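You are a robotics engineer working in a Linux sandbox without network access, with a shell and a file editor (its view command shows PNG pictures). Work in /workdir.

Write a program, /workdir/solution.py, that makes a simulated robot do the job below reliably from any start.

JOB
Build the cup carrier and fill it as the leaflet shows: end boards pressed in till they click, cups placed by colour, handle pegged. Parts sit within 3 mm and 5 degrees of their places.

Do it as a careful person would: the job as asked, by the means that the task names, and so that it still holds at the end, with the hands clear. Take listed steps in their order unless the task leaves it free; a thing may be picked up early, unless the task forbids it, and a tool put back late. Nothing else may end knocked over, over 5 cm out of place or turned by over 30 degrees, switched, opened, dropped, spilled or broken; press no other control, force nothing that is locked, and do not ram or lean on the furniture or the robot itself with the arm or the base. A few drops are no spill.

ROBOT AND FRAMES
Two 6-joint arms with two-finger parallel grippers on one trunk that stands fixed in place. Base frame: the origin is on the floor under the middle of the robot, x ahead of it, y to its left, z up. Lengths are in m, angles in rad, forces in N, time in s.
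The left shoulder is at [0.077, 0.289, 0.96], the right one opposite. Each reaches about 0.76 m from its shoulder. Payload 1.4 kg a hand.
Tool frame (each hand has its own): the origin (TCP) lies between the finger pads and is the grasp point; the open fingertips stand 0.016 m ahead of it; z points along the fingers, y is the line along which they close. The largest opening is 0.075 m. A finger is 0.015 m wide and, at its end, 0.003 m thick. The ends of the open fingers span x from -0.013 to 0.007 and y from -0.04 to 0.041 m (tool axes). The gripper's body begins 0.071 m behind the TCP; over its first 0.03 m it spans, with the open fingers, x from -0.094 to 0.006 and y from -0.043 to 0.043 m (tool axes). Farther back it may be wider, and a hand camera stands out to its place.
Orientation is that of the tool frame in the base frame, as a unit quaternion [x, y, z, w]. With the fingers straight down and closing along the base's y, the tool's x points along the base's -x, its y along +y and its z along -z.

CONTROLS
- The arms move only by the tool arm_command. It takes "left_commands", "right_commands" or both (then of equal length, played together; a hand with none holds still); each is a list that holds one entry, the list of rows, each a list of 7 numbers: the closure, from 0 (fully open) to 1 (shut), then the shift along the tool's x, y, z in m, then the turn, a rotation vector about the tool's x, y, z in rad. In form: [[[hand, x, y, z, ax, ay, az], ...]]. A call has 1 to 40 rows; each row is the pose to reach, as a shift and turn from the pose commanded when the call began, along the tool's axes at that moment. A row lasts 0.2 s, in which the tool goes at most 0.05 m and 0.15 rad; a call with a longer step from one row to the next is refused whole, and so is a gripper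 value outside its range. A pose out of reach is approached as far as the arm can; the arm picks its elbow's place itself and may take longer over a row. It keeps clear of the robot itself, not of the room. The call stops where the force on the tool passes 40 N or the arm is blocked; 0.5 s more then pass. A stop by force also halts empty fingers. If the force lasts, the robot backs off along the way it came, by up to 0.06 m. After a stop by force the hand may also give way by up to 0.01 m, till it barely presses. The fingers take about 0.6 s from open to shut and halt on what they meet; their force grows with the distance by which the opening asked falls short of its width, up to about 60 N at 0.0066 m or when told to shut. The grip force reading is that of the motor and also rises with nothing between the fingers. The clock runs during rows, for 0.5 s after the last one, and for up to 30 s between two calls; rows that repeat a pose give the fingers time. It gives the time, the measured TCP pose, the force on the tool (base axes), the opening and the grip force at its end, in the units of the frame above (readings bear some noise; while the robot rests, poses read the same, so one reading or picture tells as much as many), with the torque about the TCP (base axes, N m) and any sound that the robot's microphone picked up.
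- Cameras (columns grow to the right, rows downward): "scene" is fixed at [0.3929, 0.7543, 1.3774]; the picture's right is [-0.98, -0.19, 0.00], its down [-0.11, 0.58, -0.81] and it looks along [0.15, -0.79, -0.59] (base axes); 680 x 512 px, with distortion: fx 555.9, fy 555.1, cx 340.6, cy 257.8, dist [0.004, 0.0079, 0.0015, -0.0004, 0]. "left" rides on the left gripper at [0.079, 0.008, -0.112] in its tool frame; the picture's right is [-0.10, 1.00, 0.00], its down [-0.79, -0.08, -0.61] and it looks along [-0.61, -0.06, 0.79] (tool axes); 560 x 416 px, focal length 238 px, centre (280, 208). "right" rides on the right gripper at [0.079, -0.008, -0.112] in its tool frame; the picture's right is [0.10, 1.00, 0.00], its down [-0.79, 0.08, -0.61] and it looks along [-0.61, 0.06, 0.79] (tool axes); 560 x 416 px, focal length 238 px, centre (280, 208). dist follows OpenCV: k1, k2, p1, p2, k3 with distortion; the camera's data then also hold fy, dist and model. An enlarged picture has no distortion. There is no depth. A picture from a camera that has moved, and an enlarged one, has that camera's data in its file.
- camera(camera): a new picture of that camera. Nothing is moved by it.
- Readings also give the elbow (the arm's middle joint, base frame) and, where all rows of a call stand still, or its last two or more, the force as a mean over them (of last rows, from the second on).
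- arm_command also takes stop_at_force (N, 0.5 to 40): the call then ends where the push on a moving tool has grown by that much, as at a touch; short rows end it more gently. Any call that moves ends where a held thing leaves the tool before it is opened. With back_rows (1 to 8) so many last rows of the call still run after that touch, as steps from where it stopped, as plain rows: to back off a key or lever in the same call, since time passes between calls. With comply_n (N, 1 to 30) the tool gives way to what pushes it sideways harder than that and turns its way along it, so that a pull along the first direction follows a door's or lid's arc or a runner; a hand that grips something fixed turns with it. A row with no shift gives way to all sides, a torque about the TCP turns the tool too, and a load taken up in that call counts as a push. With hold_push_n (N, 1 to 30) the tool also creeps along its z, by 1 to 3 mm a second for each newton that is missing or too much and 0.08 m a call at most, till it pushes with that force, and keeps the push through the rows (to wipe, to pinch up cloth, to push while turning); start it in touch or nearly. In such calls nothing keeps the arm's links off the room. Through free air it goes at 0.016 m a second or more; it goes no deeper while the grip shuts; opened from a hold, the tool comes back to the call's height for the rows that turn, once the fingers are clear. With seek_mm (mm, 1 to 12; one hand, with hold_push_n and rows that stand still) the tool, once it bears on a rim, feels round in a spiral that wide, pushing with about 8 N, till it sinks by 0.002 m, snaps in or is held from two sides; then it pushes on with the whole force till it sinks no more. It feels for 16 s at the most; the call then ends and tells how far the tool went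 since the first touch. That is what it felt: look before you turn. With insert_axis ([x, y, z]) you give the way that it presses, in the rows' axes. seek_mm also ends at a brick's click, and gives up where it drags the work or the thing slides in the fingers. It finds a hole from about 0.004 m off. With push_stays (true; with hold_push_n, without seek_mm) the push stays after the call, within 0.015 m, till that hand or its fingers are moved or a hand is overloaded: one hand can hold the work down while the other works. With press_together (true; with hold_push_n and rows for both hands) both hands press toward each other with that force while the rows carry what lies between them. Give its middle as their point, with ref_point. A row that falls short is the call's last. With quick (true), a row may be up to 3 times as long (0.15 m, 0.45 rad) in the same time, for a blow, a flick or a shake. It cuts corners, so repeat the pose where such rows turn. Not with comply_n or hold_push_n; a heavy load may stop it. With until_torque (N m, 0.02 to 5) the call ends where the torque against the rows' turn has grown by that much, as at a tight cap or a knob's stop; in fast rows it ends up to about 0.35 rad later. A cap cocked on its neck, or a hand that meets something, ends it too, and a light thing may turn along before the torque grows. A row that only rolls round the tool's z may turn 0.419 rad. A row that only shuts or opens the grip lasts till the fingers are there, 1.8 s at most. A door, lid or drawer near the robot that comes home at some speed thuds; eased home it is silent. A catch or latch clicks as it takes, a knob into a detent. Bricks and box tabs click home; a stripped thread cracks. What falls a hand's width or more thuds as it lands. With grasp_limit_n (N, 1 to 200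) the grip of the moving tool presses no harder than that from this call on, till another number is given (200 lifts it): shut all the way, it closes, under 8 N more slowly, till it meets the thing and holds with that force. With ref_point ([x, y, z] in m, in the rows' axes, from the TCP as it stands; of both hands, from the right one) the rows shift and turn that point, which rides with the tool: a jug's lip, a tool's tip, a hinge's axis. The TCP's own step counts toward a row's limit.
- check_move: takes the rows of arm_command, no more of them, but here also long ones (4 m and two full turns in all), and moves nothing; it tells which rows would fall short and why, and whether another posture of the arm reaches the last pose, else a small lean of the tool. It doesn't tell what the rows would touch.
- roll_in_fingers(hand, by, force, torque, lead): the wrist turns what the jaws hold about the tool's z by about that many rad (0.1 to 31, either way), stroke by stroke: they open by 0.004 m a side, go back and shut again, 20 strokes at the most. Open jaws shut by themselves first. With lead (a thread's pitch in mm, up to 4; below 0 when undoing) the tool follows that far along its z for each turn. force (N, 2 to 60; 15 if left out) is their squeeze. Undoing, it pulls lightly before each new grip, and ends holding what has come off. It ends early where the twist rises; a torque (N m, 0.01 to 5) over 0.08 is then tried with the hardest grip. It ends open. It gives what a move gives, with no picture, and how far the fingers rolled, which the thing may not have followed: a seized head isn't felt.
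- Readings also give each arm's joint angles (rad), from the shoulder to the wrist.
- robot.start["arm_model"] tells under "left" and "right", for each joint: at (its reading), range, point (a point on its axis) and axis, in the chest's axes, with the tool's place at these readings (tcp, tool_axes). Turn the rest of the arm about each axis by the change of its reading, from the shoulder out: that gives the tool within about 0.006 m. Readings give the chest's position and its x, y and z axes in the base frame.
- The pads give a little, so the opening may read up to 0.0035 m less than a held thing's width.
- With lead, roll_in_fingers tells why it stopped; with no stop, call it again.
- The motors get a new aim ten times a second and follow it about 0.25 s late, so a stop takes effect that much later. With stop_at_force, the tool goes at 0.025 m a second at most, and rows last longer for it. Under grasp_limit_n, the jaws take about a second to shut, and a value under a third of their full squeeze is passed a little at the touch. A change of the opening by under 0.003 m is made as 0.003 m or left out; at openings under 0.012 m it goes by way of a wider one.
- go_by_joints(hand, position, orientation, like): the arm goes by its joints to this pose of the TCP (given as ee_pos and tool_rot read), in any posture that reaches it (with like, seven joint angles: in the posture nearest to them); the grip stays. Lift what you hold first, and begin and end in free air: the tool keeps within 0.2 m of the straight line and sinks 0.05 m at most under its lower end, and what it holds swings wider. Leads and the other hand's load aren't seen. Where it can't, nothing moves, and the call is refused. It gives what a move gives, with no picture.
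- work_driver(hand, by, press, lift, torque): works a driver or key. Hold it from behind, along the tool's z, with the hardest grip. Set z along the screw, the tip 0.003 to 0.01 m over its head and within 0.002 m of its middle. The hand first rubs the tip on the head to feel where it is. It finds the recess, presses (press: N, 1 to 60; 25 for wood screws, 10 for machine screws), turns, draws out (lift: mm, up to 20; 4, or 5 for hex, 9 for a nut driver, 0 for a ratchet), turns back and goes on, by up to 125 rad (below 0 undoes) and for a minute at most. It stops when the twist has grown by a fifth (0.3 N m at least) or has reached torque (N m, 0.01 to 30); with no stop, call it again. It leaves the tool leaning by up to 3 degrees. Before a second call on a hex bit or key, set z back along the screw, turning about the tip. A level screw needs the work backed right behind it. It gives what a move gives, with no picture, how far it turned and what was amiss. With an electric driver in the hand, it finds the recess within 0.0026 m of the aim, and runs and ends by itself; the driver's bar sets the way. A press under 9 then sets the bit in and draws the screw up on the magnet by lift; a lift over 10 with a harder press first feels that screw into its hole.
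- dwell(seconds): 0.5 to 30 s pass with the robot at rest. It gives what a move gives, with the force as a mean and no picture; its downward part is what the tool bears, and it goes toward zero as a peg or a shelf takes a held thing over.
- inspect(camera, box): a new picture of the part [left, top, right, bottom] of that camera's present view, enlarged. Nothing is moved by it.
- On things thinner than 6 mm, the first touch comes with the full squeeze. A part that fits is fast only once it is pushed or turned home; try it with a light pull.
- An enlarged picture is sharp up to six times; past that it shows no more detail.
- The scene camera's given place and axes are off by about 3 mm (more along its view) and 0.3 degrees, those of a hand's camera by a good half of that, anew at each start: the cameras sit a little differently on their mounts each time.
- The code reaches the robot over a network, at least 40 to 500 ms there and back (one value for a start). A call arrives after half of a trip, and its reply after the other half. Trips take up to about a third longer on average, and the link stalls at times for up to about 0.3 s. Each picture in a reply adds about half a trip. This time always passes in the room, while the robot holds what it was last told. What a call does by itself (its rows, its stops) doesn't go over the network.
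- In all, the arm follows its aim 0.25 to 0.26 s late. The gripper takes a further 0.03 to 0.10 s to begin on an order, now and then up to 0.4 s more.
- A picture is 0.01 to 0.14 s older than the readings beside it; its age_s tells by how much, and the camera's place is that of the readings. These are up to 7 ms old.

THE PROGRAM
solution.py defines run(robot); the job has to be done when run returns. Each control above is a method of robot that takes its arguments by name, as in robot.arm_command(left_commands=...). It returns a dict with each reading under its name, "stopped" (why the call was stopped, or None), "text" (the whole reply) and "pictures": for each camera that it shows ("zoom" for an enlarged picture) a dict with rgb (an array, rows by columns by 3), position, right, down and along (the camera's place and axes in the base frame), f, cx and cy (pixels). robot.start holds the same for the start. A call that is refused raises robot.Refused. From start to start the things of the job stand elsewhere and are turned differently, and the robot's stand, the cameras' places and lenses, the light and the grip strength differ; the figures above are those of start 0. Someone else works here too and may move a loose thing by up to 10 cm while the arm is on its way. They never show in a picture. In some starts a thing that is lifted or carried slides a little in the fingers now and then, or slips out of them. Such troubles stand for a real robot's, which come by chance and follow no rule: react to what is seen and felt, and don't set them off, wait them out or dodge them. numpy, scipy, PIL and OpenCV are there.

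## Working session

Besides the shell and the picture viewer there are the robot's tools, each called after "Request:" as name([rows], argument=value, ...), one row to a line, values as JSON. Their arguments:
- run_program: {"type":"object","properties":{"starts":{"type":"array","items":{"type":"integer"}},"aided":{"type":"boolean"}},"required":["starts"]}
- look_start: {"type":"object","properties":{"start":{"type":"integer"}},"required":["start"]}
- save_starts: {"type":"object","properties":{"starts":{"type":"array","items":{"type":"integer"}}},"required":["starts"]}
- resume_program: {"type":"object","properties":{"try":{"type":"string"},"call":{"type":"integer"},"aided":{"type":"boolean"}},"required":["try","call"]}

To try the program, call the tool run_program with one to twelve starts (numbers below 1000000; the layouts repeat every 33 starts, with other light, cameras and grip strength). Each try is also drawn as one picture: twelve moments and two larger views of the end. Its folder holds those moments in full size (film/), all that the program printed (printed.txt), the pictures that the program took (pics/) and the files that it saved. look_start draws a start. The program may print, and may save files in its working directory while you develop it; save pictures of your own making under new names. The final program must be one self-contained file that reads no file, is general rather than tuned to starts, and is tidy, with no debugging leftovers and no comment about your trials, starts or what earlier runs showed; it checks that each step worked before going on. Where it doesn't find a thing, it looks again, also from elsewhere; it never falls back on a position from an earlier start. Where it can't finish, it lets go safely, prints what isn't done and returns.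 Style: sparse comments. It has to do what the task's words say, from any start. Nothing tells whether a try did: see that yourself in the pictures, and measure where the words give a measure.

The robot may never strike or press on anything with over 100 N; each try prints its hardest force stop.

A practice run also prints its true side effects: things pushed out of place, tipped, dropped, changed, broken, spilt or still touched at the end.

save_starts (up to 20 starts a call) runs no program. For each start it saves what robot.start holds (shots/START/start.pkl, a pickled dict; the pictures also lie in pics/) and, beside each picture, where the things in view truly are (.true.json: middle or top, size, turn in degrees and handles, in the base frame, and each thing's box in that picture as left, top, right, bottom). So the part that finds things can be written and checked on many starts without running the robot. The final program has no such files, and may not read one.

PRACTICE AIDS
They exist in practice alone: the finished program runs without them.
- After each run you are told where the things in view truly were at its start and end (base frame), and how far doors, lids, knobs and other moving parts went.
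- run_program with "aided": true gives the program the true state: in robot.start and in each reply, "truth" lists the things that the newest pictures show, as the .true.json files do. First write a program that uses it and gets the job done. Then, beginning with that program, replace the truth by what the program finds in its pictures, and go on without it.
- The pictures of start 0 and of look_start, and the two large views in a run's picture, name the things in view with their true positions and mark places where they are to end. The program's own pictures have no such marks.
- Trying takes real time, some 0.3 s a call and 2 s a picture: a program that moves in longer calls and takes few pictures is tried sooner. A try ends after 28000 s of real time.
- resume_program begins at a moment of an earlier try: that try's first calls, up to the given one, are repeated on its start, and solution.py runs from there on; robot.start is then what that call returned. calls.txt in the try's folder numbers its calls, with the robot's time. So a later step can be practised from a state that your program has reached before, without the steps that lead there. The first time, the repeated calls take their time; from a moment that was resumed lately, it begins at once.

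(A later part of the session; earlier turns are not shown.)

```bash
cd /workdir/dev/src; cat h_stock.py i_space.py j_grasps.py
```

```text
# ---------------------------------------------------------------- what is on the table

SEEN = 0.45
LOOSE = spread(3, 0, 0, 2)
IN_RACK = np.array([2 * MM, 0.5 * MM, 0, 1.5 * DEG, 0, 0.4 * DEG])

# The ways in which a thing may rest: its pose over its foot, the level that shows best (mm), its period in yaw.
RESTS = {BASE: [(shift(), 14, 180)], BAR: [(shift(z=8 * MM), 12, 180)], STAND: [(shift(), 29, 180)],
         PEG: [(shift(z=6.8 * MM) @ turn(y=math.pi / 2), 7, 360), (shift(z=30 * MM), 48, 0)],
         CROSS: [(shift(), 30, 180)], **{shape: [(shift(), 66, 0)] for shape in CUPS.values()}}


def loose(name, shape, T=None):
    return Node(name, shape, RESTS.get(shape, [[None]])[0][0], Node('foot', T=T, play=LOOSE))


def seated(T, parent, play):
    node = Node('seat', T=T, parent=parent, play=play)
    node.seat = T
    return node


def hunt(views, node, known, bounds):
    """Looks for a loose thing; tells the evidence for the place that it gives it."""
    found = []
    for node.T, level, period in RESTS[node.shape]:
        worth = search(views, node.parent, [node], known, bounds, level * MM, period * DEG, spread(8, 0, 0, 8))
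        found.append((worth, node.T, node.parent.T))
    worth, node.T, node.parent.T = max(found, key=lambda f: f[0])
    return worth


def find_leaflet(views, leaflet, known, bounds):
    best = 0, None
    spots = lattice(bounds)
    white = overhead(views, 'white', spots, TABLE + 5 * MM, known)
    cloth = np.maximum(overhead(views, 'cloth', spots, TABLE, known), 0)
    for yaw in np.arange(-40, 41, 1.5):
        strip = np.zeros((231, 231), np.float32)
        strip[116:126, 10:221] = 1 / 2110
        strip = cv2.warpAffine(strip, cv2.getRotationMatrix2D((115, 115), yaw, 1), strip.shape)
        score = cv2.filter2D(white, -1, strip) + cv2.filter2D(cloth, -1, strip[::-1, ::-1].copy())
        k = np.unravel_index(score.argmax(), score.shape)
        best = max(best, (score[k], flat(*spots[k], yaw * DEG)), key=lambda b: b[0])
    if best[0] > 0:
        leaflet.parent.T = best[1]
        Fit(views, [leaflet], known, {leaflet.parent: spread(10, 0, 0, 3)})
    return best[0]


class Stock:
    """The things of the job, as the survey's pictures show them."""

    def __init__(self, views, base):
        self.bounds, self.base = table_bounds(views), base
        self.rack = loose('rack', RACK)
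        names = ['long slat'] * 3 + ['cross slat'] * 2 + ['end board'] * 2
        self.plates = [Node(name, shape, parent=seated(shift(0, (k - 3) * 36 * MM, 6 * MM), self.rack.parent, IN_RACK))
                       for k, (name, shape) in enumerate(zip(names, [LONG] * 3 + [CROSS] * 2 + [END] * 2))]
        self.cups = [loose(hue + ' cup', CUPS[hue]) for hue in ('green', 'blue', 'white') for _ in range(2)]
        self.bar, self.stand = loose('handle bar', BAR), loose('peg block', STAND)
        self.leaflet, self.pegs = loose('leaflet', LEAFLET), [loose('peg', PEG) for _ in range(2)]
        self.things = [base]
        self.enter(search(views, self.rack.parent, self.plates, self.things, self.bounds, 0.04, 2 * math.pi),
                   self.rack, *self.plates)
        self.enter(find_leaflet(views, self.leaflet, self.things, self.bounds), self.leaflet)
        for node in [*self.cups, self.bar, self.stand, *self.pegs]:
            self.enter(hunt(views, node, self.things, self.bounds), node)

    def enter(self, worth, *nodes):
        spy(nodes[0].name, round(worth, 2), nodes[0].middle())  #DBG
        if worth > SEEN:
            self.things += nodes
# ---------------------------------------------------------------- where a hand can go

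FAR_OFF = 0.03
TIGHT = 3.5 * MM


class Space:
    """How far a hand, with what it carries, stays from the things, the table and the rest of the robot."""

    def __init__(self, hand, things, other=None):
        self.hand = hand
        self.things = tree_of(*(n.dots() for n in things))
        self.other = other and tree_of(*(n.dots() for n in other.body))
        self.trunk = tree_of(TRUNK.dots)

    def gap(self, q, hull, floor=TABLE):
        X = apply(self.hand.pose_at(q), hull)
        arm = np.vstack([X[::3]] + [apply(T, s.dots) for s, T in zip(LIMBS, self.hand.limbs_at(q))])
        gaps = [FAR_OFF, X[:, 2].min() - floor, nearest(self.things, X), nearest(self.things, arm[len(X) // 3:]),
                nearest(self.trunk, X[::3], 0.015)]
        return min(gaps + [nearest(self.other, arm, 0.05)] if self.other else gaps)

    def passes(self, path, hull, least):
        legs = [np.linspace(a, b, int(abs(b - a) @ [30, 30, 25, 18, 15, 8]) + 2) for a, b in zip(path, path[1:])]
        return all(self.gap(q, hull) >= least for q in sorted(np.vstack([path[0], *legs]), key=lambda q: q[1] * 977 % 1))


def tree_of(*clouds):
    return cKDTree(np.vstack(clouds), balanced_tree=False, compact_nodes=False)


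def nearest(tree, X, margin=0.0):
    bound = FAR_OFF + margin
    for points in (X[::13], X):
        bound = min(bound, tree.query(points, distance_upper_bound=bound)[0].min())
    return bound - margin


def raised(hand, q, height):
    """Joint angles that take the tool straight up, or as nearly so as the wrist allows."""
    T = shift(z=height) @ hand.pose_at(q)
    outward = np.cross(unit((T[:3, 3] - hand.limbs_at(q)[0][:3, 3]) * [1, 1, 0]), EZ)
    tilts = [pose(T[:3, 3], pose(r=outward * a)[:3, :3] @ T[:3, :3]) for a in np.arange(0, 0.9, 0.03)]
    joints, margin = hand.joints_for(np.array(tilts))
    return joints[np.argmax(margin > 0.03)] if margin.max() > 0.03 else q


def route(space, start, goal, hull):
    """A clear way as up to three legs of joint-space stations (up, across, down), or None."""
    random, ends = np.random.default_rng(0), min(space.gap(start, hull), space.gap(goal, hull))
    columns = [[q] + [raised(space.hand, q, h) for h in (0.035, 0.07, 0.11, 0.15, 0.2)] for q in (start, goal)]
    for least in (0.025, 0.015, 0.008):
        if space.passes([start, goal], hull, least if ends > least else 0.012):
            return [], [goal], []
        ups, downs = ([column[:k + 1] for k, q in enumerate(column) if space.gap(q, hull) >= least
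                       and space.passes(column[:k + 1], hull, min(0.6 * ends, least))] for column in columns)
        pairs = sorted(itertools.product(ups, downs), key=lambda p: len(p[0]) + len(p[1]))
        for k, (up, down) in enumerate(pairs + pairs[::-1][:3] * 12):
            via = (up[-1] + down[-1]) / 2 + (k >= len(pairs)) * random.normal([0, -0.3, 0, 0.1, 0, 0], 0.25)
            across = [np.clip(via, Q_LOW + 0.03, Q_HIGH - 0.03), down[-1]]
            if space.passes([up[-1], *across], hull, least):
                return up[1:], across, down[-2::-1]
    return None
# ---------------------------------------------------------------- how each part is taken and put in

class Grasp:
    def __init__(self, T, width, cost, fitting=True):
        self.T, self.width, self.cost, self.fitting = T, width * MM, cost, fitting


class Kind:
    """A part's grasps, spare opening (taking, leaving), grip force, symmetry and the stroke that puts it in.

    `mouths` are the distances from home at which it meets an opening, `push` is the force that seats it,
    `play` how loosely it then sits and `leeway` how far off (mm) any of its corners may end."""

    def __init__(self, grasps, spare, squeeze, turns, mouths, push, play, leeway, way=-EZ):
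        self.grasps, self.spare, self.squeeze = grasps, np.array(spare) * MM, squeeze
        self.turns = np.array([turn(z=2 * math.pi * k / turns) for k in range(turns)])
        self.mouths, self.push, self.way = np.array(mouths) * MM, push, way
        self.play, self.leeway = np.r_[np.array(play[:3]) * MM, np.array(play[3:]) * DEG], leeway * MM


def by_the_tips(x, low, lean, heading=0):
    """A grasp whose lower fingertip corner is at the height `low`, with the tips' middle at x along its heading."""
    T = hanging(0, 0, 0, 0, lean)
    tips = apply(T, [[6.5 * MM, 0, 16 * MM], [-5 * MM, 0, 16 * MM]])
    return turn(z=heading * DEG) @ shift(x * MM - tips[:, 0].mean(), 0, low * MM - tips[:, 2].min()) @ T


HOVER = 0.045
CUP = Kind([Grasp(by_the_tips(-3 + lean / 5, 56, lean), 48.6, abs(lean - 12) / 20) for lean in (-12, 0, 12, 23, 34, 44)]
           + [Grasp(by_the_tips(-3 + lean / 5, 50, lean), 48.6, lean / 20, False) for lean in (53, 62)],
           (18, 6), 25, 24, [42], 0, (2, 2, 0.5, 0.3, 0.3, 0), 1.9)
KINDS = {
    LONG: Kind([Grasp(by_the_tips(x, 28, lean), 6, abs(x) / 30 + abs(lean - 5) / 25)
                for x in (-62, 0, 58) for lean in (-15, 0, 10, 20, 32, 42)],
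               (18, 14), 60, 2, [8], 5, (0.8, 0.5, 0.7, 3, 0.4, 0.3), 2.8),
    CROSS: Kind([Grasp(by_the_tips(x - 6 + lean / 3, 28, lean), 8, 1 + abs(lean - 5) / 25)
                 for x in (-31, 31) for lean in (-15, -5, 5, 18, 30, 42)]
                + [Grasp(by_the_tips(x, 32, lean), 8, 2) for x, lean in ((30, -15), (35, -7), (39, 0), (-33, 52))]
                + [Grasp(by_the_tips(x, 22, lean), 8, 2, False) for x, lean in ((55, -10), (58, 0), (64, 15), (-55, 45))],
                (10, 10), 200, 2, [42, 21], 8, (0.8, 0.6, 0.8, 1.5, 0.5, 0.5), 2.5),
    END: Kind([Grasp(by_the_tips(-4 + lean / 3, low, lean), 8, abs(lean - 5) / 20 + 0.3 * (low < 90))
               for low in (72, 96) for lean in (-15, -7, 0, 8, 16, 26)]
              + [Grasp(by_the_tips(-3 + lean / 4, 103, lean, 90), 37, 1.5 + abs(lean - 15) / 20)
                 for lean in (-10, 0, 10, 20, 30, 40)],
              (13, 13), 200, 2, [42, 21, 8], 32, (0.5, 0.5, 0.7, 0.6, 0.3, 0.3), 3),
    BAR: Kind([Grasp(by_the_tips(-109 + lean / 30, -5.5, lean), 14, abs(lean - 35) / 15) for lean in (35, 42)]
              + [Grasp(by_the_tips(108, -5.5, lean, 180), 14, abs(lean) / 15) for lean in (-20, -10, 0, 10)]
              + [Grasp(by_the_tips(x, -5.5, lean), 14, abs(x) / 50 + lean / 30, False)
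                 for x in (-100, -50, 0) for lean in (0, 15, 30, 42)],
              (22, 12), 200, 2, [219, 33], 0, (4, 0.6, 0.7, 1.5, 0.3, 0.3), 1.8, EX),
    PEG: Kind([Grasp(hanging(0, 0, 19 * MM, 0, lean) @ shift(x=0.5 * MM, z=-11.5 * MM), 13.6, abs(lean) / 60)
               for lean in (-120, -105, -90, -72, -58, -48, -20, 0, 20, 40, 48, 58, 68, 78, 90, 105, 120)]
              + [Grasp(hanging(0, 0, z * MM, 0, lean) @ turn(z=roll * DEG) @ shift(z=-11.5 * MM), width, 2, False)
                 for z, lean, roll, width in ((6, 90, 0, 13.6), (6, -90, 0, 13.6), (6, 120, 0, 13.6),
                                              (0.5, 90, 90, 49), (0.5, 90, -90, 49))],
              (13, 8), 40, 24, [24], 0, (0.5, 0.5, 3, 1, 1, 0), 2),
    **{shape: CUP for shape in CUPS.values()}}

# The leaflet: where the parts go on the base, and the pegs on the bar.
PLACES = {
    LONG: [shift(0, y * MM, 6 * MM) for y in (-PITCH, 0, PITCH)],
    CROSS: [flat(x * MM, 0, math.pi / 2, 14 * MM) for x in (-31, 31)],
    END: [flat(x * MM, 0, math.pi / 2, 6 * MM) for x in (-93, 93)],
    **{CUPS[hue]: [shift(x * MM, 31 * MM, 14 * MM), shift(-x * MM, -31 * MM, 14 * MM)]
       for hue, x in (('blue', -PITCH), ('green', PITCH), ('white', 0))},
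    BAR: [shift(z=(6 + HOLE_Z) * MM)],
    PEG: [shift(x * MM, 0, 8 * MM) for x in (-PEG_X, PEG_X)]}


class Option:
    """One way to be at a part: its pose as the grasp takes it, and the joint angles along the stroke that leads there."""

    def __init__(self, part, joints, cost):
        self.part, self.joints, self.cost, self.gap = part, joints, cost, None


def alike(shape, poses):
    """All the poses that a part can't be told apart in; a lying peg is also taken a little from the side."""
    turns = KINDS[shape].turns
    if shape is PEG and poses[0][2, 2] < 0.7:
        level = [T @ turn(z=math.atan2(T[2, 1], T[2, 0])) for T in poses]
        return np.array([T @ turn(z=(half + roll) * DEG) for T in level for half in (0, 180) for roll in (0, -12, 12)])
    return np.array([T @ R for T in poses for R in turns])


def strokes(shape, poses, grasp, fitting):
    """The tool's poses on its way to each of the part's poses, from home backward."""
    kind = KINDS[shape]
    length = kind.mouths[0] + 0.02 if fitting else HOVER
    backs = -length * poses[:, :3, :3] @ kind.way if fitting else np.tile(length * EZ, (len(poses), 1))
    tools = np.repeat((poses @ grasp.T)[:, None], int(length / 0.04) + 2, 1)
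    tools[..., :3, 3] += np.linspace(0, 1, tools.shape[1])[:, None] * backs[:, None]
    return tools


def awkwardness(hand, tools):
    joints, margin = hand.joints_for(tools)
    margin, wrist = margin.min(-1), abs(joints[..., 4:] - [math.pi / 2, 0]).max(-2)
    return joints, np.where(margin > 0.06, 10 * np.maximum(0.3 - margin, 0) + wrist @ [0.8, 0.3], np.inf)


def tightness(gap):
    return np.inf if gap < TIGHT else 0.025 / gap - 0.025 / FAR_OFF


def lowness(height):
    return np.inf if height < -MM else 0.6 * max(0, 2 - height / MM)


def reach(spaces, shape, poses, fitting=False, only=None):
    """For each (hand, grasp) that can get at a part in one of these poses, the best way of doing so."""
    kind, poses, found = KINDS[shape], alike(shape, poses), {}
    for space, grasp in [(s, g) for s in spaces for g in dict.fromkeys(kind.grasps + [s.hand.grasp] * bool(s.hand.load))]:
        if fitting > grasp.fitting or (only is not None and (space.hand, grasp) not in only):
            continue
        hull = space.hand.hull(grasp.width + kind.spare[int(fitting)])
        choices = [Option(*o) for o in zip(poses, *awkwardness(space.hand, strokes(shape, poses, grasp, fitting)))]
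        while (best := min(choices, key=lambda o: o.cost)).cost < np.inf and best.gap is None:
            best.gap = space.gap(best.joints[0], hull, TABLE - 0.02)
            if best.gap > TIGHT:
                best.gap = min([best.gap] + [space.gap(q, hull, TABLE - 0.02) for q in best.joints[1:]])
            best.cost += tightness(best.gap) + lowness(apply(best.part @ grasp.T, hull)[:, 2].min() - TABLE)
        if best.cost < np.inf:
            found[space.hand, grasp] = best
    return found


def pair(picks, puts):
    """The best (cost, hand, grasp, pick, put) with one grasp for both."""
    plans = [(pick.cost + grasp.cost + puts[hand, grasp].cost, hand, grasp, pick, puts[hand, grasp])
             for (hand, grasp), pick in picks.items() if (hand, grasp) in puts]
    return min(plans, key=lambda p: p[0], default=(np.inf, None, None, None, None))


def outlook(places, shape, T, partners, around=None):
    """For each of many places on the table, the least cost of getting at a part that is at T in its frame.

    `partners` gives the (hand, grasp) in question and what each costs elsewhere; `around` holds what is in the way."""
    kind, fitting, best, fixed = KINDS[shape], around is not None, np.full(len(places), np.inf), {}
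    for (hand, grasp), extra in partners.items():
        tools = strokes(shape, alike(shape, [T]), grasp, fitting)
        if grasp not in fixed:
            hulls = [apply(tool, hand.hull(grasp.width + kind.spare[int(fitting)])) for tool in tools[:, 0]]
            fixed[grasp] = np.array([tightness(nearest(around, X)) if fitting else lowness(X[:, 2].min())
                                     for X in hulls])
        clear = fixed[grasp] < np.inf
        if clear.any():
            ends = places[:, None, None] @ tools[clear][:, [0, -1]]
            wrist = ends[..., :2, 3] + ends[..., :2, :3] @ WRIST
            cramped = ((wrist[..., 0] < 0.17) & (abs(wrist[..., 1]) < 0.29)).any(-1)
            costs = np.where(cramped, np.inf, awkwardness(hand, ends)[1]) + fixed[grasp][clear]
            best = np.minimum(best, costs.min(1) + grasp.cost + extra)
    return best


class Floor:
    """How much room the things and the table's edges leave at each spot of the table."""

    def __init__(self, things, bounds):
        self.bounds = bounds
        self.tree = tree_of(np.unique(np.round(np.vstack([n.dots() for n in things])[:, :2] / CELL), axis=0) * CELL)

    def room(self, places, outline):
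        X = np.einsum('pij,kj->pki', places[:, :2, :3], outline) + places[:, None, :2, 3]
        edges = np.minimum(X - self.bounds[0], self.bounds[1] - X).min((1, 2)) + 0.008
        return np.minimum(self.tree.query(X, distance_upper_bound=0.08)[0].min(1), edges)

    def places(self, bounds, gap, yaws, outline, least):
        spots = itertools.product(*(np.arange(lo, hi, gap) for lo, hi in np.transpose(bounds)), yaws)
        places = np.array([flat(*spot) for spot in spots])
        return places[self.room(places, outline) > least]


def sparse(X, gap):
    return X[np.unique(np.round(X[:, :2] / gap), axis=0, return_index=True)[1]]
```

```bash
cd /workdir/dev/src; cat k_cell.py
```

```text
# ---------------------------------------------------------------- the two hands among the things

SWINGS = [shift(z=0.01) @ turn(y=a * DEG) @ shift(z=-0.01) for a in (-10, 10, -22, 22, -38, 38)]


def corners(node, T=None):
    return apply(node.world() if T is None else T, node.shape.corners)


class Cell:
    """Moves the hands about and keeps what is known of the things up to date."""

    def __init__(self, robot):
        self.hands = [Hand(robot, 'left', 1), Hand(robot, 'right', -1)]
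        self.things, self.bounds = [], ANYWHERE

    def other(self, hand):
        return self.hands[hand is self.hands[0]]

    def family(self, node):
        """The things that share a foot with this one, and so move with it."""
        return [n for n in self.things if n.chain()[-1] is node.chain()[-1]]

    def space(self, hand, without=(), shy=True):
        things = [n for n in self.things if n not in (*without, hand.load)]
        return Space(hand, things, self.other(hand) if shy else None)

    def spaces(self, *without):
        return [self.space(hand, without, shy=False) for hand in self.hands]

    def way_to(self, hand, goal):
        hull = hand.hull(hand.width)
        if hand.load:
            hull = np.vstack([hull, apply(inv(hand.tool.T), hand.load.dots())])
        return route(self.space(hand), hand.q, goal, hull)

    def follow(self, hand, legs):
        for leg, pace in zip(legs, (0.6, 1, 0.45)):
            if leg:
                start = hand.q
                hand.drive(leg, pace)
                if norm(hand.tool.T[:3, 3] - hand.pose_at(leg[-1])[:3, 3]) > 0.025:
                    hand.drive(leg[-2::-1] + [start], 0.5)
                    raise Upset(f'the {hand.name} hand was held up on its way')
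        if hand.adrift:
            hand.jump(hand.aim)

    def travel(self, hand, goal):
        hand.slack = between(np.eye(4), hand.slack, 0.6)
        hand.refresh()
        legs = self.way_to(hand, goal)
        if legs is None and not self.parked(self.other(hand)):
            self.park(self.other(hand))
            legs = self.way_to(hand, goal)
        if legs is None:
            raise Upset(f'the {hand.name} hand has no clear way')
        spy('travel', hand.name, [len(leg) for leg in legs])  #DBG
        self.follow(hand, legs)

    def parked(self, hand):
        return norm(hand.tool.T[:3, 3] - stance(hand, PARKED)[:3, 3]) < 0.04

    def park(self, hand):
        if not self.parked(hand):
            legs = self.way_to(hand, backward(hand.side, stance(hand, PARKED))[0])
            if legs is None:
                raise Upset(f'the {hand.name} hand has no clear way back')
            self.follow(hand, legs)

    def make_room(self, hand, joints):
        space = self.space(hand)
        space.things = space.other
        if min(space.gap(q, hand.hull(OPEN), 0) for q in joints) < 0.018:
            self.park(self.other(hand))

    def look(self, sights, stages=COARSE, subject=None, guesses=()):
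        """Takes a picture for each (hand, points to show) and fits the hands and the things near them to these."""
        views = [hand.view(focus, self.other(hand).body) for hand, focus in sights]
        spy_look(self, views, sights, stages, subject, guesses)  #DBG
        return self.match(views, sights, stages, subject, guesses)

    def match(self, views, sights, stages, subject, guesses):
        centre = np.vstack([focus for _, focus in sights]).mean(0)
        nodes = [n for n in self.things if n.shape is not LEAFLET and norm(n.middle() - centre) < n.shape.radius + 0.12]
        free = {m: m.play for n in nodes + [hand.tool for hand, _ in sights] for m in n.chain() if m.play is not None}
        before, tries = {n: n.T for n in free}, []
        held = any(hand.load is subject for hand in self.hands)
        for guess in (None, *guesses, *SWINGS * held):
            if guess is not None:
                if len(tries) > len(guesses) and tries[0][0].support([subject])[0] > 0.55:
                    break
                settle(before)
                subject.parent.T = subject.parent.T @ guess
            priors = {subject.parent: subject.parent.T} if len(tries) > len(guesses) else None
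            tries.append((Fit(views, nodes, self.things, free, stages, priors), {n: n.T for n in free}))
        fit, poses = max(tries, key=lambda t: t[0].support([subject])[0] + (0.02 + 0.1 * held) * (t is tries[0]))
        settle(poses)
        spy('look', [round(v.zoom, 1) for v in views], [round(fit.support(nodes, v)[0], 2) for v in views], round(fit.cost), *[tw(inv(before[h.tool]) @ h.tool.T) for h, _ in sights], [round(t[0].support([subject])[0], 2) for t in tries])  #DBG
        spy_fit(views, fit)  #DBG
        for node in nodes:
            family = self.family(node)
            if node is family[0] and node.shape not in (RACK, STAND) and node.chain()[-1].name == 'foot':
                astray = fit.support(family)[1] > 15 and evidence(views, family, self.things, fit) < 0.25
            else:
                astray = node is subject and fit.support([node])[1] > 15 and fit.support([node])[0] < 0.3
            if astray:
                settle(before)
                raise Upset(f'the {node.name} is not where it was', None if held and node is subject else node)
        for hand in self.hands:
            hand.trust()
        return fit

    def watch(self, hand, points, worker_joints):
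        """Takes a hand to where its camera sees the points from another side than the working hand's does."""
        worker, centre = self.other(hand), points.mean(0)
        ghosts = [n for q in worker_joints for n in worker.ghost(q)]
        own = unit(centre - worker.eye.world()[:3, 3])
        eye, hull = hand.eye.T, hand.hull(hand.width)
        ahead = [shift(*-(eye[:3, 3] + distance * unit(np.array([-0.24, side, 1]))))
                 for distance in (0.25, 0.3, 0.37) for side in (-0.4, 0, 0.4)]
        tools = np.array([hanging(*centre, heading, lean, sway) for heading in range(-120, 121, 15)
                          for lean in (10, 25, 40, 52, 63) for sway in (-20, 0, 20)])
        tools = np.vstack([(tools[:, None] @ np.array(ahead)).reshape(-1, 4, 4), [hand.tool.T]])
        joints, margin = hand.joints_for(tools)
        sight = centre - (tools @ eye)[:, :3, 3]
        cost = (2 * abs(unit(sight) @ own) ** 2 + 4 * norm(sight, axis=1) + 2 * abs(unit(sight)[:, 2] + 0.5)
                + 0.1 * abs(joints - hand.q).sum(1))
        cost[-1] -= 0.3
        space, best = self.space(hand, shy=False), (np.inf, None)
        space.other = tree_of(*(n.dots() for n in ghosts))
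        for k in [k for k in np.argsort(cost) if margin[k] > 0.1][:500]:
            if cost[k] > best[0]:
                break
            if space.gap(joints[k], hull) > 0.02:
                hand.tool.T = tools[k]
                hidden = 1 - hand.lens.sees(points, self.things + ghosts[:7], 6 * MM).mean()
                best = min(best, (cost[k] + 4 * hidden, k), key=lambda b: b[0])
        hand.refresh()
        spy('watch', best, sight[best[1] or 0])  #DBG
        if best[1] is None:
            self.park(hand)
        elif best[1] < len(tools) - 1:
            self.travel(hand, joints[best[1]])
        return best[1] is not None

    def outlooks(self, spot):
        """Pictures from the free hands: from where they are, then from the stances that face the spot best."""
        hands = [hand for hand in self.hands if not hand.load]
        stances = [(hand, stance(hand, numbers)) for hand in hands for numbers in SURVEY]
        stances.sort(key=lambda s: norm(apply(inv(s[1] @ s[0].eye.T), spot) * [1, 1, 0.5]))
        for hand, T in [(min(hands, key=lambda h: norm(h.tool.T[:3, 3] - spot)), None)] + stances:
            if T is not None:
                goal = backward(hand.side, T)[0]
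                self.make_room(hand, [goal])
                if (legs := self.way_to(hand, goal)) is None:
                    continue
                self.follow(hand, legs)
            yield hand.view(hiders=self.other(hand).body).freeze()

    def find_again(self, node):
        """Looks for a thing, with all that rests on it, first near where it was and then all over the table."""
        family = self.family(node) or [node]
        known, foot = [n for n in self.things if n not in family], node.chain()[-1]
        spot, views = foot.T[:3, 3], []
        near = np.clip(spot[:2] + [[-0.16], [0.16]], *self.bounds) if node in self.things else self.bounds
        for view in self.outlooks(spot):
            views.append(view)
            bounds, was = near if len(views) < 6 else self.bounds, {node: node.T, foot: foot.T}
            if len(family) == 1 and node.shape in RESTS:
                worth = hunt(views, node, known, bounds)
            else:
                wood = [n for n in family if n.shape.hue == 'wood']
                worth = search(views, foot, wood, known, bounds, 0.04 if len(wood) > 2 else 0.014, 2 * math.pi)
            spy('again', node.name, len(views), round(worth, 2), node.middle())  #DBG
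            spy_views(views, family, known)  #DBG
            if worth > max(SEEN, 0.65 - 0.04 * len(views)):
                self.things += [n for n in family if n not in self.things]
                return
            settle(was)
        raise Failed(f'the {node.name} was not found')


def settle(poses):
    for node, T in poses.items():
        node.T = T
```

```bash
cd /workdir/dev/src; cat l_handling.py
```

```text
# ---------------------------------------------------------------- taking, fitting and putting down

IN_HAND = np.array([3 * MM, 1 * MM, 3 * MM, 0.7 * DEG, 3 * DEG, 0.7 * DEG])
LEANS = [turn(x=a * DEG) for a in (-5, 5)]


class Handling(Cell):
    def approach(self, part, hand, grasp, pick):
        """Brings the open hand over a part and looks at it, and at what is round it, from there."""
        part.T = inv(part.parent.world()) @ pick.part
        self.make_room(hand, pick.joints[[0, -1]])
        hand.open(grasp.width + KINDS[part.shape].spare[0])
        self.travel(hand, pick.joints[-1])
        self.look([(hand, np.vstack([corners(part) + 0.06 * d for d in (EX, EY, -EX, -EY)]))], subject=part)
        hand.slide(shift(z=0.75 * HOVER) @ part.world() @ grasp.T)
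        self.look([(hand, corners(part))], subject=part)

    def grip(self, part, hand, grasp, T, back=EZ, spare=None):
        """Eases the open hand onto a part that is at T, and shuts it."""
        for distance in (0.02, 0.02, 0):
            target = pose(distance * back) @ T @ grasp.T
            if norm(np.cross(target[:3, 3] - hand.tool.T[:3, 3], back)) > 1.5 * MM or not distance:
                hand.slide(target, 0.25)
        spy('at', tw(inv(T @ grasp.T) @ hand.tool.T))  #DBG
        hand.shut(KINDS[part.shape].squeeze)
        spy('shut', hand.width, tw(inv(T @ grasp.T) @ hand.tool.T))  #DBG
        if abs(hand.width - grasp.width + MM) > 3.5 * MM:
            self.let_go(hand, grasp.width + (spare or KINDS[part.shape].spare[0]), back)
            raise Upset(f'the {part.name} was missed')

    def let_go(self, hand, width, back=EZ):
        hand.load = None
        hand.relax()
        hand.open(width)
        hand.slide(pose(HOVER * back) @ hand.tool.T, 0.25)

    def hold(self, part, hand, grasp):
        part.parent, part.T = seated(np.eye(4), hand.tool, IN_HAND), inv(grasp.T)
        hand.load, hand.grasp = part, grasp

    def check_hold(self, hand):
        """Where a look has shown that the part slid in the fingers, the plan has to be made anew."""
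        part, slid = hand.load, twist(hand.load.parent.T)
        if norm(slid[:3]) > 8 * MM or norm(slid[3:]) > 8 * DEG:
            self.hold(part, hand, Grasp(inv(part.parent.T @ part.T), hand.grasp.width / MM, 2, hand.grasp.fitting))
            raise Upset(f'the {part.name} slid in the fingers')

    def take(self, part, hand, grasp, pick):
        self.approach(part, hand, grasp, pick)
        self.grip(part, hand, grasp, part.world())
        self.hold(part, hand, grasp)
        hand.slide(shift(z=HOVER) @ hand.tool.T, free=False)

    def set_down(self, hand, option):
        """Stands or lays what the hand holds on the bare table."""
        part = hand.load
        self.make_room(hand, option.joints[[0, -1]])
        self.travel(hand, option.joints[-1])
        self.look([(hand, np.vstack([corners(part), corners(part, option.part)]))], subject=part)
        self.check_hold(hand)
        for height in (0.015, 0.002):
            hand.slide(shift(z=height) @ option.part @ inv(part.world()) @ hand.tool.T, 0.2, free=height > 0.01)
        hand.press(-3.5 * EZ)
        rest = RESTS[part.shape][0][0]
        foot = flat(*part.world()[:2, 3], yaw_of(option.part) if part.shape is not PEG else
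                    math.atan2(*part.world()[1::-1, 2]))
        part.parent, part.T = Node('foot', T=foot, play=LOOSE), rest
        self.let_go(hand, hand.grasp.width + KINDS[part.shape].spare[0])
        self.look([(hand, corners(part))], subject=part)

    def drag(self, handle, hand, grasp, pick, stations):
        """Slides the carrier over the table through the stations, by one of its own parts."""
        foot = handle.chain()[-1]
        start = foot.T
        self.make_room(hand, hand.joints_for(stations @ inv(start) @ pick.part @ grasp.T)[0])
        self.approach(handle, hand, grasp, pick)
        self.grip(handle, hand, grasp, handle.world() @ inv(handle.T) @ upright(handle.parent) @ handle.T)
        hold = inv(foot.T) @ hand.tool.T
        tools = stations @ inv(start) @ foot.T @ hold
        try:
            hand.drive(hand.joints_for(tools)[0], 0.25, -3 * EZ, free=False)
            lag = levelled(tools[-1] @ inv(hold)) @ inv(levelled(hand.tool.T @ inv(hold)))
            spy('dragged', tw(inv(tools[-1]) @ hand.tool.T), hand.force)  #DBG
            hand.slide(between(tools[-1], lag @ tools[-1], 0.8), 0.2, -3 * EZ, free=False)
            spy('dragged', tw(inv(tools[-1]) @ hand.tool.T), hand.force)  #DBG
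            hand.relax()
        finally:
            foot.T = levelled(hand.tool.T @ inv(hold))
            self.let_go(hand, grasp.width + KINDS[handle.shape].spare[1])
        self.look([(hand, corners(self.family(handle)[0]))], subject=handle, guesses=LEANS[:2 * (handle.shape is LONG)])

    def rake(self, bar, hand, joints, T):
        """Draws the shut fingers through the joints, so that they bring the bar to about T."""
        self.make_room(hand, joints)
        hand.open(0)
        self.travel(hand, joints[0])
        tools = inv(bar.world()) @ np.array([hand.pose_at(q) for q in joints[1:]])
        self.look([(hand, corners(bar))], subject=bar)
        tools = bar.world() @ tools
        for tool in (shift(z=0.022) @ tools[0], tools[0]):
            hand.slide(tool, 0.25)
        hand.drive(np.clip(hand.joints_for(tools[1:])[0], Q_LOW, Q_HIGH), 0.25, free=False)
        bar.parent.T = T @ inv(bar.T)
        hand.open(OPEN)
        self.find_again(bar)


def misfit(part, goal=None):
    """How far each corner of a part, or each end of a round one's axis, is from its place, in that place's axes."""
    X = part.shape.corners * ([0, 0, 1] if len(KINDS[part.shape].turns) > 2 else 1)
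    goal = part.parent.parent.world() @ part.parent.seat if goal is None else goal
    return apply(inv(goal) @ part.world(), X) - X


def upright(seat):
    """What would turn a seated part back to how it should stand, leaving it where it is."""
    return pose(r=(inv(seat.T) @ seat.seat)[:3, :3])


class Fitting:
    """Puts a part into its seat, or sets it right there, while the other hand looks on."""

    def __init__(self, cell, part, hand, grasp, seat):
        self.cell, self.part, self.hand, self.grasp, self.seat = cell, part, hand, grasp, seat
        self.kind, self.watched = KINDS[part.shape], False

    def goal(self, depth=0.0):
        return self.seat.parent.world() @ self.seat.seat @ pose(-self.kind.way * depth)

    def inward(self):
        return self.goal()[:3, :3] @ self.kind.way

    def aim(self, depth):
        hold = inv(self.part.world()) @ self.hand.tool.T if self.hand.load else self.grasp.T
        return self.goal(depth) @ pose(self.bias(depth)) @ hold

    def bias(self, depth):
        """A cup comes down clear of the end board, a cross slat meets leaning long slats, a peg centres the bar."""
        to_seat = self.seat.seat[:3, :3].T
        if self.kind is CUP and depth > 0.055:
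            return to_seat @ EX * -0.11 * self.seat.seat[0, 3]
        if self.part.shape is CROSS and depth > 0.012:
            slats = [n for n in self.cell.family(self.seat) if n.shape is LONG]
            offsets = [wrap(apply(inv(self.goal()) @ n.world(), [0, 0, 0.029])[0], PITCH * MM) for n in slats]
            return EX * (min(offsets) + max(offsets)) / 2
        if self.part.shape is PEG and depth < 0.012:
            return to_seat @ EX * -misfit(self.seat.parent)[:, 0].mean()
        return np.zeros(3)

    def depth(self):
        return -(misfit(self.part, self.goal()) @ self.kind.way).mean()

    def aside(self):
        """How far the leading end is off its line."""
        shape, way = self.part.shape, self.kind.way
        leading = misfit(self.part, self.goal())[shape.corners @ way > shape.centre @ way]
        return norm(np.cross(leading - self.bias(self.depth()), way), axis=1).max()

    def sits(self):
        return norm(misfit(self.part) - self.bias(0), axis=1).max() < self.kind.leeway

    def watch(self, depth):
        shape, hand = self.part.shape, self.hand
        leading = shape.dots[np.argsort(-shape.dots @ self.kind.way)[:len(shape.dots) // 4:len(shape.dots) // 200 + 1]]
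        joints = hand.joints_for(np.array([self.aim(depth + 0.01), self.aim(depth / 2), self.aim(0)]))[0]
        self.watched = self.cell.watch(self.cell.other(hand), apply(self.goal(depth), leading), joints)

    def look(self, stages=FINE, guesses=()):
        focus = np.vstack([corners(self.part), corners(self.part, self.goal())])
        hands = [self.hand, self.cell.other(self.hand)][:1 + self.watched]
        self.cell.look([(hand, focus) for hand in hands], stages, self.part, guesses)
        self.note('seen', tw(self.part.parent.T if self.hand.load else np.eye(4)))  #DBG

    def note(self, word, *more):  #DBG
        spy('    ', word, tw(inv(self.goal()) @ self.part.world()), self.hand.force, *more)  #DBG

    def close_in(self, depth, aside, along, goes):
        """Small moves scatter, so they are repeated till the readings are near enough (mm)."""
        for _ in range(goes):
            if self.aside() < aside * MM and abs(self.depth() - depth) < along * MM:
                break
            self.hand.slide(self.aim(depth), 0.15)
            self.note('again')  #DBG

    def line_up(self, depth):
        self.hand.slide(self.aim(depth), 0.2)
        self.look()
        self.close_in(depth, 1.4, 3, 2)

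    def enter(self, mouth, vigour):
        """One go at an opening: line up, move in softly, and jiggle where the part stands on the rim."""
        self.line_up(mouth + 5 * MM)
        self.hand.slide(self.aim(mouth - (10 if self.kind is CUP else 5) * MM), 0.15, free=False)
        self.note('in')  #DBG
        if self.depth() > mouth - 4 * MM:
            self.hand.shake(2.5 * self.inward(), vigour)
            self.note('shaken')  #DBG

    def centre_cup(self, attempt):
        if self.depth() > 6 * MM:
            self.line_up(4 * MM)
        self.close_in(0.3 * MM, 0.9, 1.2, 8)
        self.look()
        return self.aside() < (1.2 + 0.2 * attempt) * MM and self.depth() < 2 * MM

    def work_in(self, attempt):
        """A tight peg goes in bit by bit, under a push that grows only while it stands still."""
        hand, push = self.hand, 4
        hand.shut(200)
        for k in range(40):
            before = self.depth()
            if before < 0.7 * MM or push > 30:
                break
            hand.slide(self.aim(max(before - 3 * MM, 0)), 0.15, push * self.inward(), free=False)
            self.note('step', push)  #DBG
            push += 2 * (before - self.depth() < 1.2 * MM)
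            if k % 4 == 3:
                self.look()
        hand.press(min(push + 4 + 3 * attempt, 33) * self.inward())
        hand.press(np.zeros(3))
        self.look()
        if self.aside() > MM:
            self.close_in(0, 0.8, 3, 4)
            self.look()
        return self.depth() < 1.2 * MM and self.aside() < 1.5 * MM

    def push_home(self, attempt):
        hand, push = self.hand, self.kind.push
        hand.slide(self.aim(0), 0.15, free=not push)
        self.note('down')  #DBG
        if self.depth() > 3 * MM:
            hand.shake(3 * self.inward())
        if push:
            hand.press(min(push * (1 + 0.6 * attempt), push + 3 * attempt + 9 * (push < 30)) * self.inward())
            self.note('pressed')  #DBG
            hand.press(np.zeros(3))
        else:
            self.close_in(0, 3, 0.7, 6)
        self.look()
        return abs(self.depth()) < (2 * MM if push else MM) and (self.part.shape is not END or 'snap' in hand.heard)

    def insert(self):
        """Works the part through its openings; tells whether it is past the last of them."""
        home = self.centre_cup if self.kind is CUP else self.work_in if self.part.shape is PEG else self.push_home
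        goes, last = 0, None
        for _ in range(24):
            ahead = self.kind.mouths[self.kind.mouths < self.depth() + 4 * MM]
            mouth = ahead[0] if len(ahead) else 0
            goes = goes + 1 if mouth == last else 0
            if goes > (7 if mouth else 3):
                break
            try:
                if mouth != last and mouth and self.part.shape is BAR:
                    self.watch(mouth)
                last = mouth
                if mouth:
                    self.enter(mouth, min(1 + 0.1 * goes, 1.4))
                elif home(goes):
                    break
            except Stopped:
                pass
        return not mouth

    def release(self):
        off = twist(inv(self.goal()) @ self.part.world())
        play = 1.5 * self.kind.play + np.r_[abs(self.kind.way), 0, 0, 0]
        self.seat.T = self.seat.seat @ untwist(np.clip(off, -play, play))
        self.part.parent, self.part.T = self.seat, np.eye(4)
        self.cell.let_go(self.hand, self.grasp.width + self.kind.spare[1], -self.inward())
        self.look(COARSE, LEANS[:2 * (self.part.shape is LONG)])
        spy('SITS', self.part.name, norm(misfit(self.part) - self.bias(0), axis=1).max())  #DBG

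    def grip_again(self):
        T = self.part.world() @ upright(self.seat)
        self.cell.grip(self.part, self.hand, self.grasp, T, -self.inward(), self.kind.spare[1])
        self.cell.hold(self.part, self.hand, self.grasp)
        self.look()

    def run(self):
        hand, hover = self.hand, self.kind.mouths[0] + 0.02
        self.cell.travel(hand, hand.joints_for(self.aim(hover))[0])
        hand.heard, sag = '', hand.sag
        self.watch(self.kind.mouths[0] if hand.load else 0)
        self.look(COARSE)
        if hand.load:
            self.cell.check_hold(hand)
        for _ in range(4):
            if not hand.load:
                if self.sits():
                    break
                self.grip_again()
            if not self.insert():
                hand.slide(self.aim(hover), 0.2, free=False)
                raise Upset(f'the {self.part.name} does not go in')
            hand.sag = (sag + hand.sag) / 2
            self.release()
```

```bash
cd /workdir/dev/src; cat m_job.py
```

```text
# ---------------------------------------------------------------- the job

DETOUR = 8
EASY = 4.5


def unhandiness(places):
    """How badly the carrier stands for the steps to come: it is best near the robot, and crosswise."""
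    x, y, askew = places[..., 0, 3], places[..., 1, 3], np.arcsin(np.minimum(abs(places[..., 0, 0]), 1))
    return 40 * np.maximum(x - 0.38, 0) + 20 * abs(y) + 5 * np.maximum(askew - 0.25, 0)


class Job(Handling):
    steps, off, drags = (), {}, 0

    def begin(self):
        base = Node('base', BASE)
        views = survey(self.hands, base) or survey(self.hands, base)
        if not views:
            raise Failed('the base was not found')
        self.base = loose('base', BASE, base.T)
        stock = Stock(views, self.base)
        self.things, self.bounds, self.bar = stock.things, stock.bounds, stock.bar
        self.steps = [stock.plates[:3], stock.plates[3:5], stock.plates[5:], stock.cups, [stock.bar], stock.pegs]

    def host(self, shape):
        return self.bar if shape is PEG else self.base

    def fitted(self, part):
        return part.chain()[-1] is self.base.parent

    def vacant(self, shape):
        taken = [n.world()[:3, 3] for n in self.family(self.base) if n.shape is shape]
        host = self.host(shape)
        frame = host.world() if self.fitted(host) else self.base.world() @ PLACES[BAR][0]
        return [T for T in frame @ np.array(PLACES[shape]) if all(norm(T[:3, 3] - p) > 0.015 for p in taken)]

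    def picks(self, part):
        for hand in self.hands:
            if hand.load is part:
                return {(hand, hand.grasp): Option(part.world(), None, 0)}
        return reach(self.spaces(part), part.shape, [part.world()])

    def puts(self, part):
        return reach(self.spaces(part), part.shape, self.vacant(part.shape), True)

    def prospects(self, places, parts, picks):
        """For each place of the carrier, what it would cost to fill each seat of these parts."""
        to_base, costs = inv(self.base.world()), []
        around = tree_of(*(apply(to_base, n.dots()) for n in self.family(self.base)))
        for shape in dict.fromkeys(part.shape for part in parts):
            keys = [(hand, grasp) for hand in self.hands for grasp in KINDS[shape].grasps if grasp.fitting]
            partners = {key: DETOUR for key in keys if shape in RESTS}
            for part, key in itertools.product(parts, keys):
                if part.shape is shape and key in picks[part]:
                    partners[key] = min(partners.get(key, np.inf), picks[part][key].cost)
            costs += [outlook(places, shape, to_base @ T, partners, around) for T in self.vacant(shape)]
        return np.minimum(costs, 30)

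    def plan_drag(self, parts, picks):
        """A way to slide the carrier to where the parts go in more easily, if that is worth it."""
        carrier, foot = self.family(self.base), self.base.parent
        handles = [n for n in carrier if n.shape is END] or [n for n in carrier if n.shape is LONG]
        start = foot.T
        filled, ahead = any(n in carrier for n in self.steps[3]), parts[0].shape in (LONG, CROSS, END)
        if parts[0] in self.steps[3] and not filled:
            parts = parts + [n for n in self.steps[4] + self.steps[5] if n in self.things]
            picks = {**picks, **{n: self.picks(n) for n in parts if n not in picks}}
        costs = self.prospects(start[None], parts, picks)[:, 0]
        now = costs.sum() + 20 * (not self.puts(parts[0]))
        easy = costs.max() < 14 and now < EASY * len(parts) and ahead * unhandiness(start) < 4
        if not handles or easy or filled and now < costs.sum() + 1 and costs.max() < 20:
            return None
        floor, outline = Floor([n for n in self.things if n not in carrier], self.bounds), sparse(BASE.dots, 0.012)
        least = min(0.012, floor.room(start[None], outline)[0] - 2 * MM)
        places = floor.places([[0.32, -0.12], [0.58, 0.13]], 0.02, yaw_of(start) + np.arange(-105, 106, 15) * DEG, outline, 0.014)
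        if not len(places):
            return None
        moves = np.array([twist(inv(start) @ T) for T in places])
        costs = (self.prospects(places, parts, picks).sum(0) + ahead * unhandiness(places)
                 + 1.5 + 0.15 * len(carrier) + 4 * norm(moves[:, :2], axis=1) + 0.4 * abs(moves[:, 5]))
        grips = [(handle, *key, pick) for handle in handles
                 for key, pick in reach(self.spaces(handle), handle.shape, [handle.world()]).items() if key[1].fitting]
        spaces = {hand: self.space(hand, carrier, False) for hand in self.hands}
        best = now + ahead * unhandiness(start) - 1, None
        for k in np.argsort(costs):
            if costs[k] > best[0] - 0.5:
                break
            stations = np.array([between(start, places[k], s) for s in np.linspace(0, 1, 13)])
            if floor.room(stations, outline).min() < least:
                continue
            ways = []
            for handle, hand, grasp, pick in grips:
                tools = stations @ inv(start) @ pick.part @ grasp.T
                joints, cost = awkwardness(hand, np.vstack([tools, [shift(z=HOVER) @ tools[-1]]]))
                ways.append((costs[k] + 0.3 * (cost + pick.cost + grasp.cost), joints, (handle, hand, grasp, pick, stations)))
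            for cost, joints, plan in sorted(ways, key=lambda w: w[0]):
                if cost < best[0] and spaces[plan[1]].passes(joints[::3], plan[1].hull(plan[2].width), 0.012):
                    foot.T = places[k]
                    best = min(best, (cost + 20 * (not self.puts(parts[0])), plan), key=lambda b: b[0])
                    foot.T = start
                    break
        spy('drag', round(now, 1), round(best[0], 1), best[1] and (tw(start), tw(best[1][-1][-1]), best[1][0].name, best[1][1].name))  #DBG
        return best[1]

    def plan_relay(self, part, picks, puts):
        """A spot on the table to which one grasp can bring the part and from which another can put it in."""
        if part.shape not in RESTS or not picks or not puts:
            return np.inf, None, None, None, None
        rest = RESTS[part.shape][0][0]
        yaws = np.arange(0, max(RESTS[part.shape][0][2], 1), 20) * DEG
        floor = Floor([n for n in self.things if n is not part], self.bounds)
        places = floor.places([[0.22, -0.52], [0.62, 0.53]], 0.03, yaws, sparse(apply(rest, part.shape.dots), 0.015), 0.025)
        costs = sum(outlook(places, part.shape, rest, {key: o.cost for key, o in ends.items()}) for ends in (picks, puts))
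        costs = costs + 3 * norm(places[:, :2, 3] - part.middle()[:2], axis=1)
        spaces, best, tried = self.spaces(part), (np.inf, None, None, None, None), []
        for k in np.argsort(costs):
            if costs[k] > best[0] - 1 or costs[k] == np.inf or len(tried) > 40:
                break
            if all(norm(places[k] - T) > 0.05 for T in tried):
                tried.append(places[k])
                there = reach(spaces, part.shape, [places[k] @ rest], only={*picks, *puts})
                cost, *first = pair(picks, there)
                best = min(best, (cost + pair(there, puts)[0], *first), key=lambda b: b[0])
        return best

    def plan_rake(self, bar):
        """A stroke of shut fingers that swings one end of a far bar toward the robot."""
        floor, outline = Floor([n for n in self.things if n is not bar], self.bounds), sparse(BAR.dots, 0.01)
        spaces, best = self.spaces(bar), (np.inf, None)
        for space, T, angle in itertools.product(spaces, alike(BAR, [bar.world()]), (15, 28, 42)):
            hand, hull = space.hand, space.hand.hull(0)
            shoulder = apply(inv(T), hand.limbs[0].T[:3, 3])
            side = -np.sign(shoulder[1])
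            swings = [T @ shift(x=0.07) @ turn(z=side * a * DEG) @ shift(x=-0.07) for a in np.linspace(0, angle, 5)]
            if floor.room(np.array(swings[1:]), outline).min() < 0.006:
                continue
            after = min([12] + [o.cost + key[1].cost for key, o in reach(spaces, BAR, swings[-1:]).items()])
            after += 25 * norm(apply(swings[-1], [-0.1, 0, 0]) - hand.limbs[0].T[:3, 3])
            for heading, lean in itertools.product(range(-45, 46, 15), (10, 20, 30, 37, 43, 48)):
                tool = hanging(0, 0, 0, math.atan2(-shoulder[1], -0.1 - shoulder[0]) / DEG + heading, lean)
                X = apply(tool, hull)
                tips = X[X[:, 2] < X[:, 2].min() + 0.016]
                if norm(tips[:, :2], axis=1).max() > 0.05:
                    continue
                x, y, _ = tips[np.argmin(side * tips[:, 1])]
                tool = shift(-0.1 - x, side * 0.015 - y, -0.005 - X[:, 2].min()) @ tool
                tools = [pose((S @ tool)[:3, 3], (T @ tool)[:3, :3]) for S in swings]
                away = shift(*(side * 0.012 * swings[-1][:3, 1])) @ tools[-1]
                joints, cost = awkwardness(hand, np.array([shift(z=HOVER) @ tools[0], *tools, away, shift(z=HOVER) @ away]))
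                cost = cost + after + 8 * tool[1, 2] ** 2
                if cost < best[0] and min(space.gap(q, hull, 0) for q in joints) > 0.008:
                    best = cost, (hand, joints, swings[-1])
        spy('rake', round(best[0], 1), best[1] and (tw(bar.world()), tw(best[1][2]), best[1][0].name))  #DBG
        return best[1]

    def put(self, hand, option, seat):
        self.make_room(hand, option.joints)
        Fitting(self, hand.load, hand, hand.grasp, seat).run()
        self.drags = 0

    def set_right(self, part):
        """Goes back to a part that seems to have shifted in its seat."""
        seat, options = part.parent, reach(self.spaces(part), part.shape, [part.world()], True)
        if options:
            (hand, grasp), option = min(options.items(), key=lambda o: o[0][1].cost + o[1].cost)
            spin = inv(part.world()) @ option.part
            seat.T, seat.seat = seat.T @ spin, seat.seat @ spin
            self.make_room(hand, option.joints)
            hand.open(grasp.width + KINDS[part.shape].spare[1])
            Fitting(self, part, hand, grasp, seat).run()

    def review(self):
        """Looks at the whole carrier with both hands, and tells how far each part is off its place."""
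        carrier = self.family(self.base)
        tops = np.vstack([apply(n.world(), n.shape.dots[n.shape.facing[:, 2] > 0.9][::15]) for n in carrier if n.shape.hue != 'wood'])
        hands = [hand for hand in self.hands if self.watch(hand, tops, [self.other(hand).q])] or self.hands
        self.look([(hand, np.vstack([corners(n) for n in carrier])) for hand in hands], subject=self.base)
        off = {n: norm(misfit(n), axis=1).max() for n in carrier[1:]}
        spy('review', [(n.name, round(d / MM, 1)) for n, d in off.items()])  #DBG
        return off

    def touch_up(self):
        off = self.review()
        shifted = [n for n in off if off[n] > KINDS[n.shape].leeway + 0.3 * MM]
        for part in shifted:
            self.set_right(self.steps[5][0] if part is self.bar and self.fitted(self.steps[5][0]) else part)
        return self.review() if shifted else off

    def advance(self, parts):
        """Does the next thing that brings one of these parts nearer to its seat."""
        held = [hand.load for hand in self.hands if hand.load]
        for part in parts:
            if part not in self.things:
                self.find_again(part)
        picks = {part: self.picks(part) for part in held or parts}
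        if not held and self.drags < 3 and (plan := self.plan_drag(parts, picks)):
            self.drags += 1
            self.drag(*plan)
            return any(map(self.fitted, self.steps[3])) and self.touch_up()
        puts = {part: self.puts(part) for part in picks}
        plans = {part: pair(picks[part], puts[part]) for part in picks}
        part = min(plans, key=lambda p: plans[p][0] + 5 * (p.shape.hue == 'white'))
        plan, direct = plans[part], True
        if plan[0] > 11:
            for p in picks:
                relay = self.plan_relay(p, picks[p], puts[p])
                if relay[0] + 1 < plan[0]:
                    part, plan, direct = p, relay, False
        cost, hand, grasp, pick, put = plan
        if hand is None:
            if part.shape is BAR and not held and puts[part] and (plan := self.plan_rake(part)):
                return self.rake(part, *plan)
            raise Failed(f'the {part.name} is out of reach')
        spy('PLAN', part.name, hand.name, direct, round(cost, 1), tw(grasp.T), pick.gap, put.gap, put.joints[0])  #DBG
        host = self.host(part.shape)
        seat = seated(inv(host.world()) @ put.part, host, KINDS[part.shape].play)
        if not held:
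            self.take(part, hand, grasp, pick)
        if direct:
            self.put(hand, put, seat)
        else:
            self.set_down(hand, put)

    def recover(self, upset):
        lost = upset.lost
        for hand in self.hands:
            if lost and hand.load is lost:
                lost.parent, lost.T = Node('foot', T=levelled(shift(*lost.middle())), play=LOOSE), np.eye(4)
                hand.load = None
                hand.open(hand.grasp.width + 0.015)
        if lost:
            self.find_again(lost)

    def persist(self, action, goes):
        """Calls an action till it has nothing left to do, mending what goes wrong on the way."""
        upset = None
        for _ in range(goes):
            checkpoint(self)  #DBG
            try:
                if upset:
                    upset, last = None, upset
                    self.recover(last)
                if action():
                    return
            except Upset as trouble:
                print(trouble)
                spy('UPSET', trouble)  #DBG
                upset = trouble
        raise Failed(f'too many goes, the last trouble: {upset}')

    def left(self):
        return [[part for part in step if not self.fitted(part)] for step in self.steps]

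    def proceed(self):
        parts = next(filter(None, self.left()), None)
        if parts:
            self.advance(parts)
        else:
            self.off = self.touch_up()
        return not parts

    def work(self):
        self.persist(self.proceed, 70)

    def put_aside(self, hand):
        """Lowers what a hand still holds onto a free spot of the table, and lets go."""
        floor = Floor([n for n in self.things if n is not hand.load], self.bounds)
        X = hand.load.dots() - hand.tool.T[:3, 3]
        places = floor.places([[0.25, -0.5], [0.6, 0.5]], 0.03, [0], sparse(X, 0.015), 0.03).reshape(-1, 4, 4)
        tools = np.array([pose(T[:3, 3] - EZ * X[:, 2].min(), hand.tool.T[:3, :3]) for T in places]).reshape(-1, 4, 4)
        joints, cost = awkwardness(hand, np.stack([tools, shift(z=HOVER) @ tools], 1))
        for k in np.argsort(cost)[:min(10, np.isfinite(cost).sum())]:
            if self.space(hand).gap(joints[k, 0], hand.hull(OPEN)) > 0.01:
                self.travel(hand, joints[k, 1])
                hand.slide(tools[k], 0.2)
                break

    def finish(self):
        """Leaves the hands empty and clear, and says what isn't done."""
        for hand, tidy in itertools.product(self.hands, (self.put_aside, self.empty, self.park)):
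            try:
                if hand.load or tidy == self.park:
                    tidy(hand)
            except (Failed, hand.robot.Refused) as trouble:
                print(trouble)
        missing = [part.name for parts in self.left() for part in parts] if self.steps else ['everything']
        askew = [f'{part.name} by {d / MM:.1f} mm' for part, d in self.off.items() if d > 3 * MM]
        if missing:
            print('not put in:', ', '.join(missing))
        if askew:
            print('off its place:', ', '.join(askew))
        if self.off and not missing and not askew:
            print('the carrier is built, filled and pegged')

    def empty(self, hand):
        part = hand.load
        part.attach(Node('foot'))
        self.let_go(hand, min(OPEN, hand.grasp.width + 0.02))


def run(robot):
    job = Job(robot)
    try:
        job.begin()
        job.work()
    except (Failed, robot.Refused) as trouble:
        print('giving up:', trouble)
    job.finish()
```

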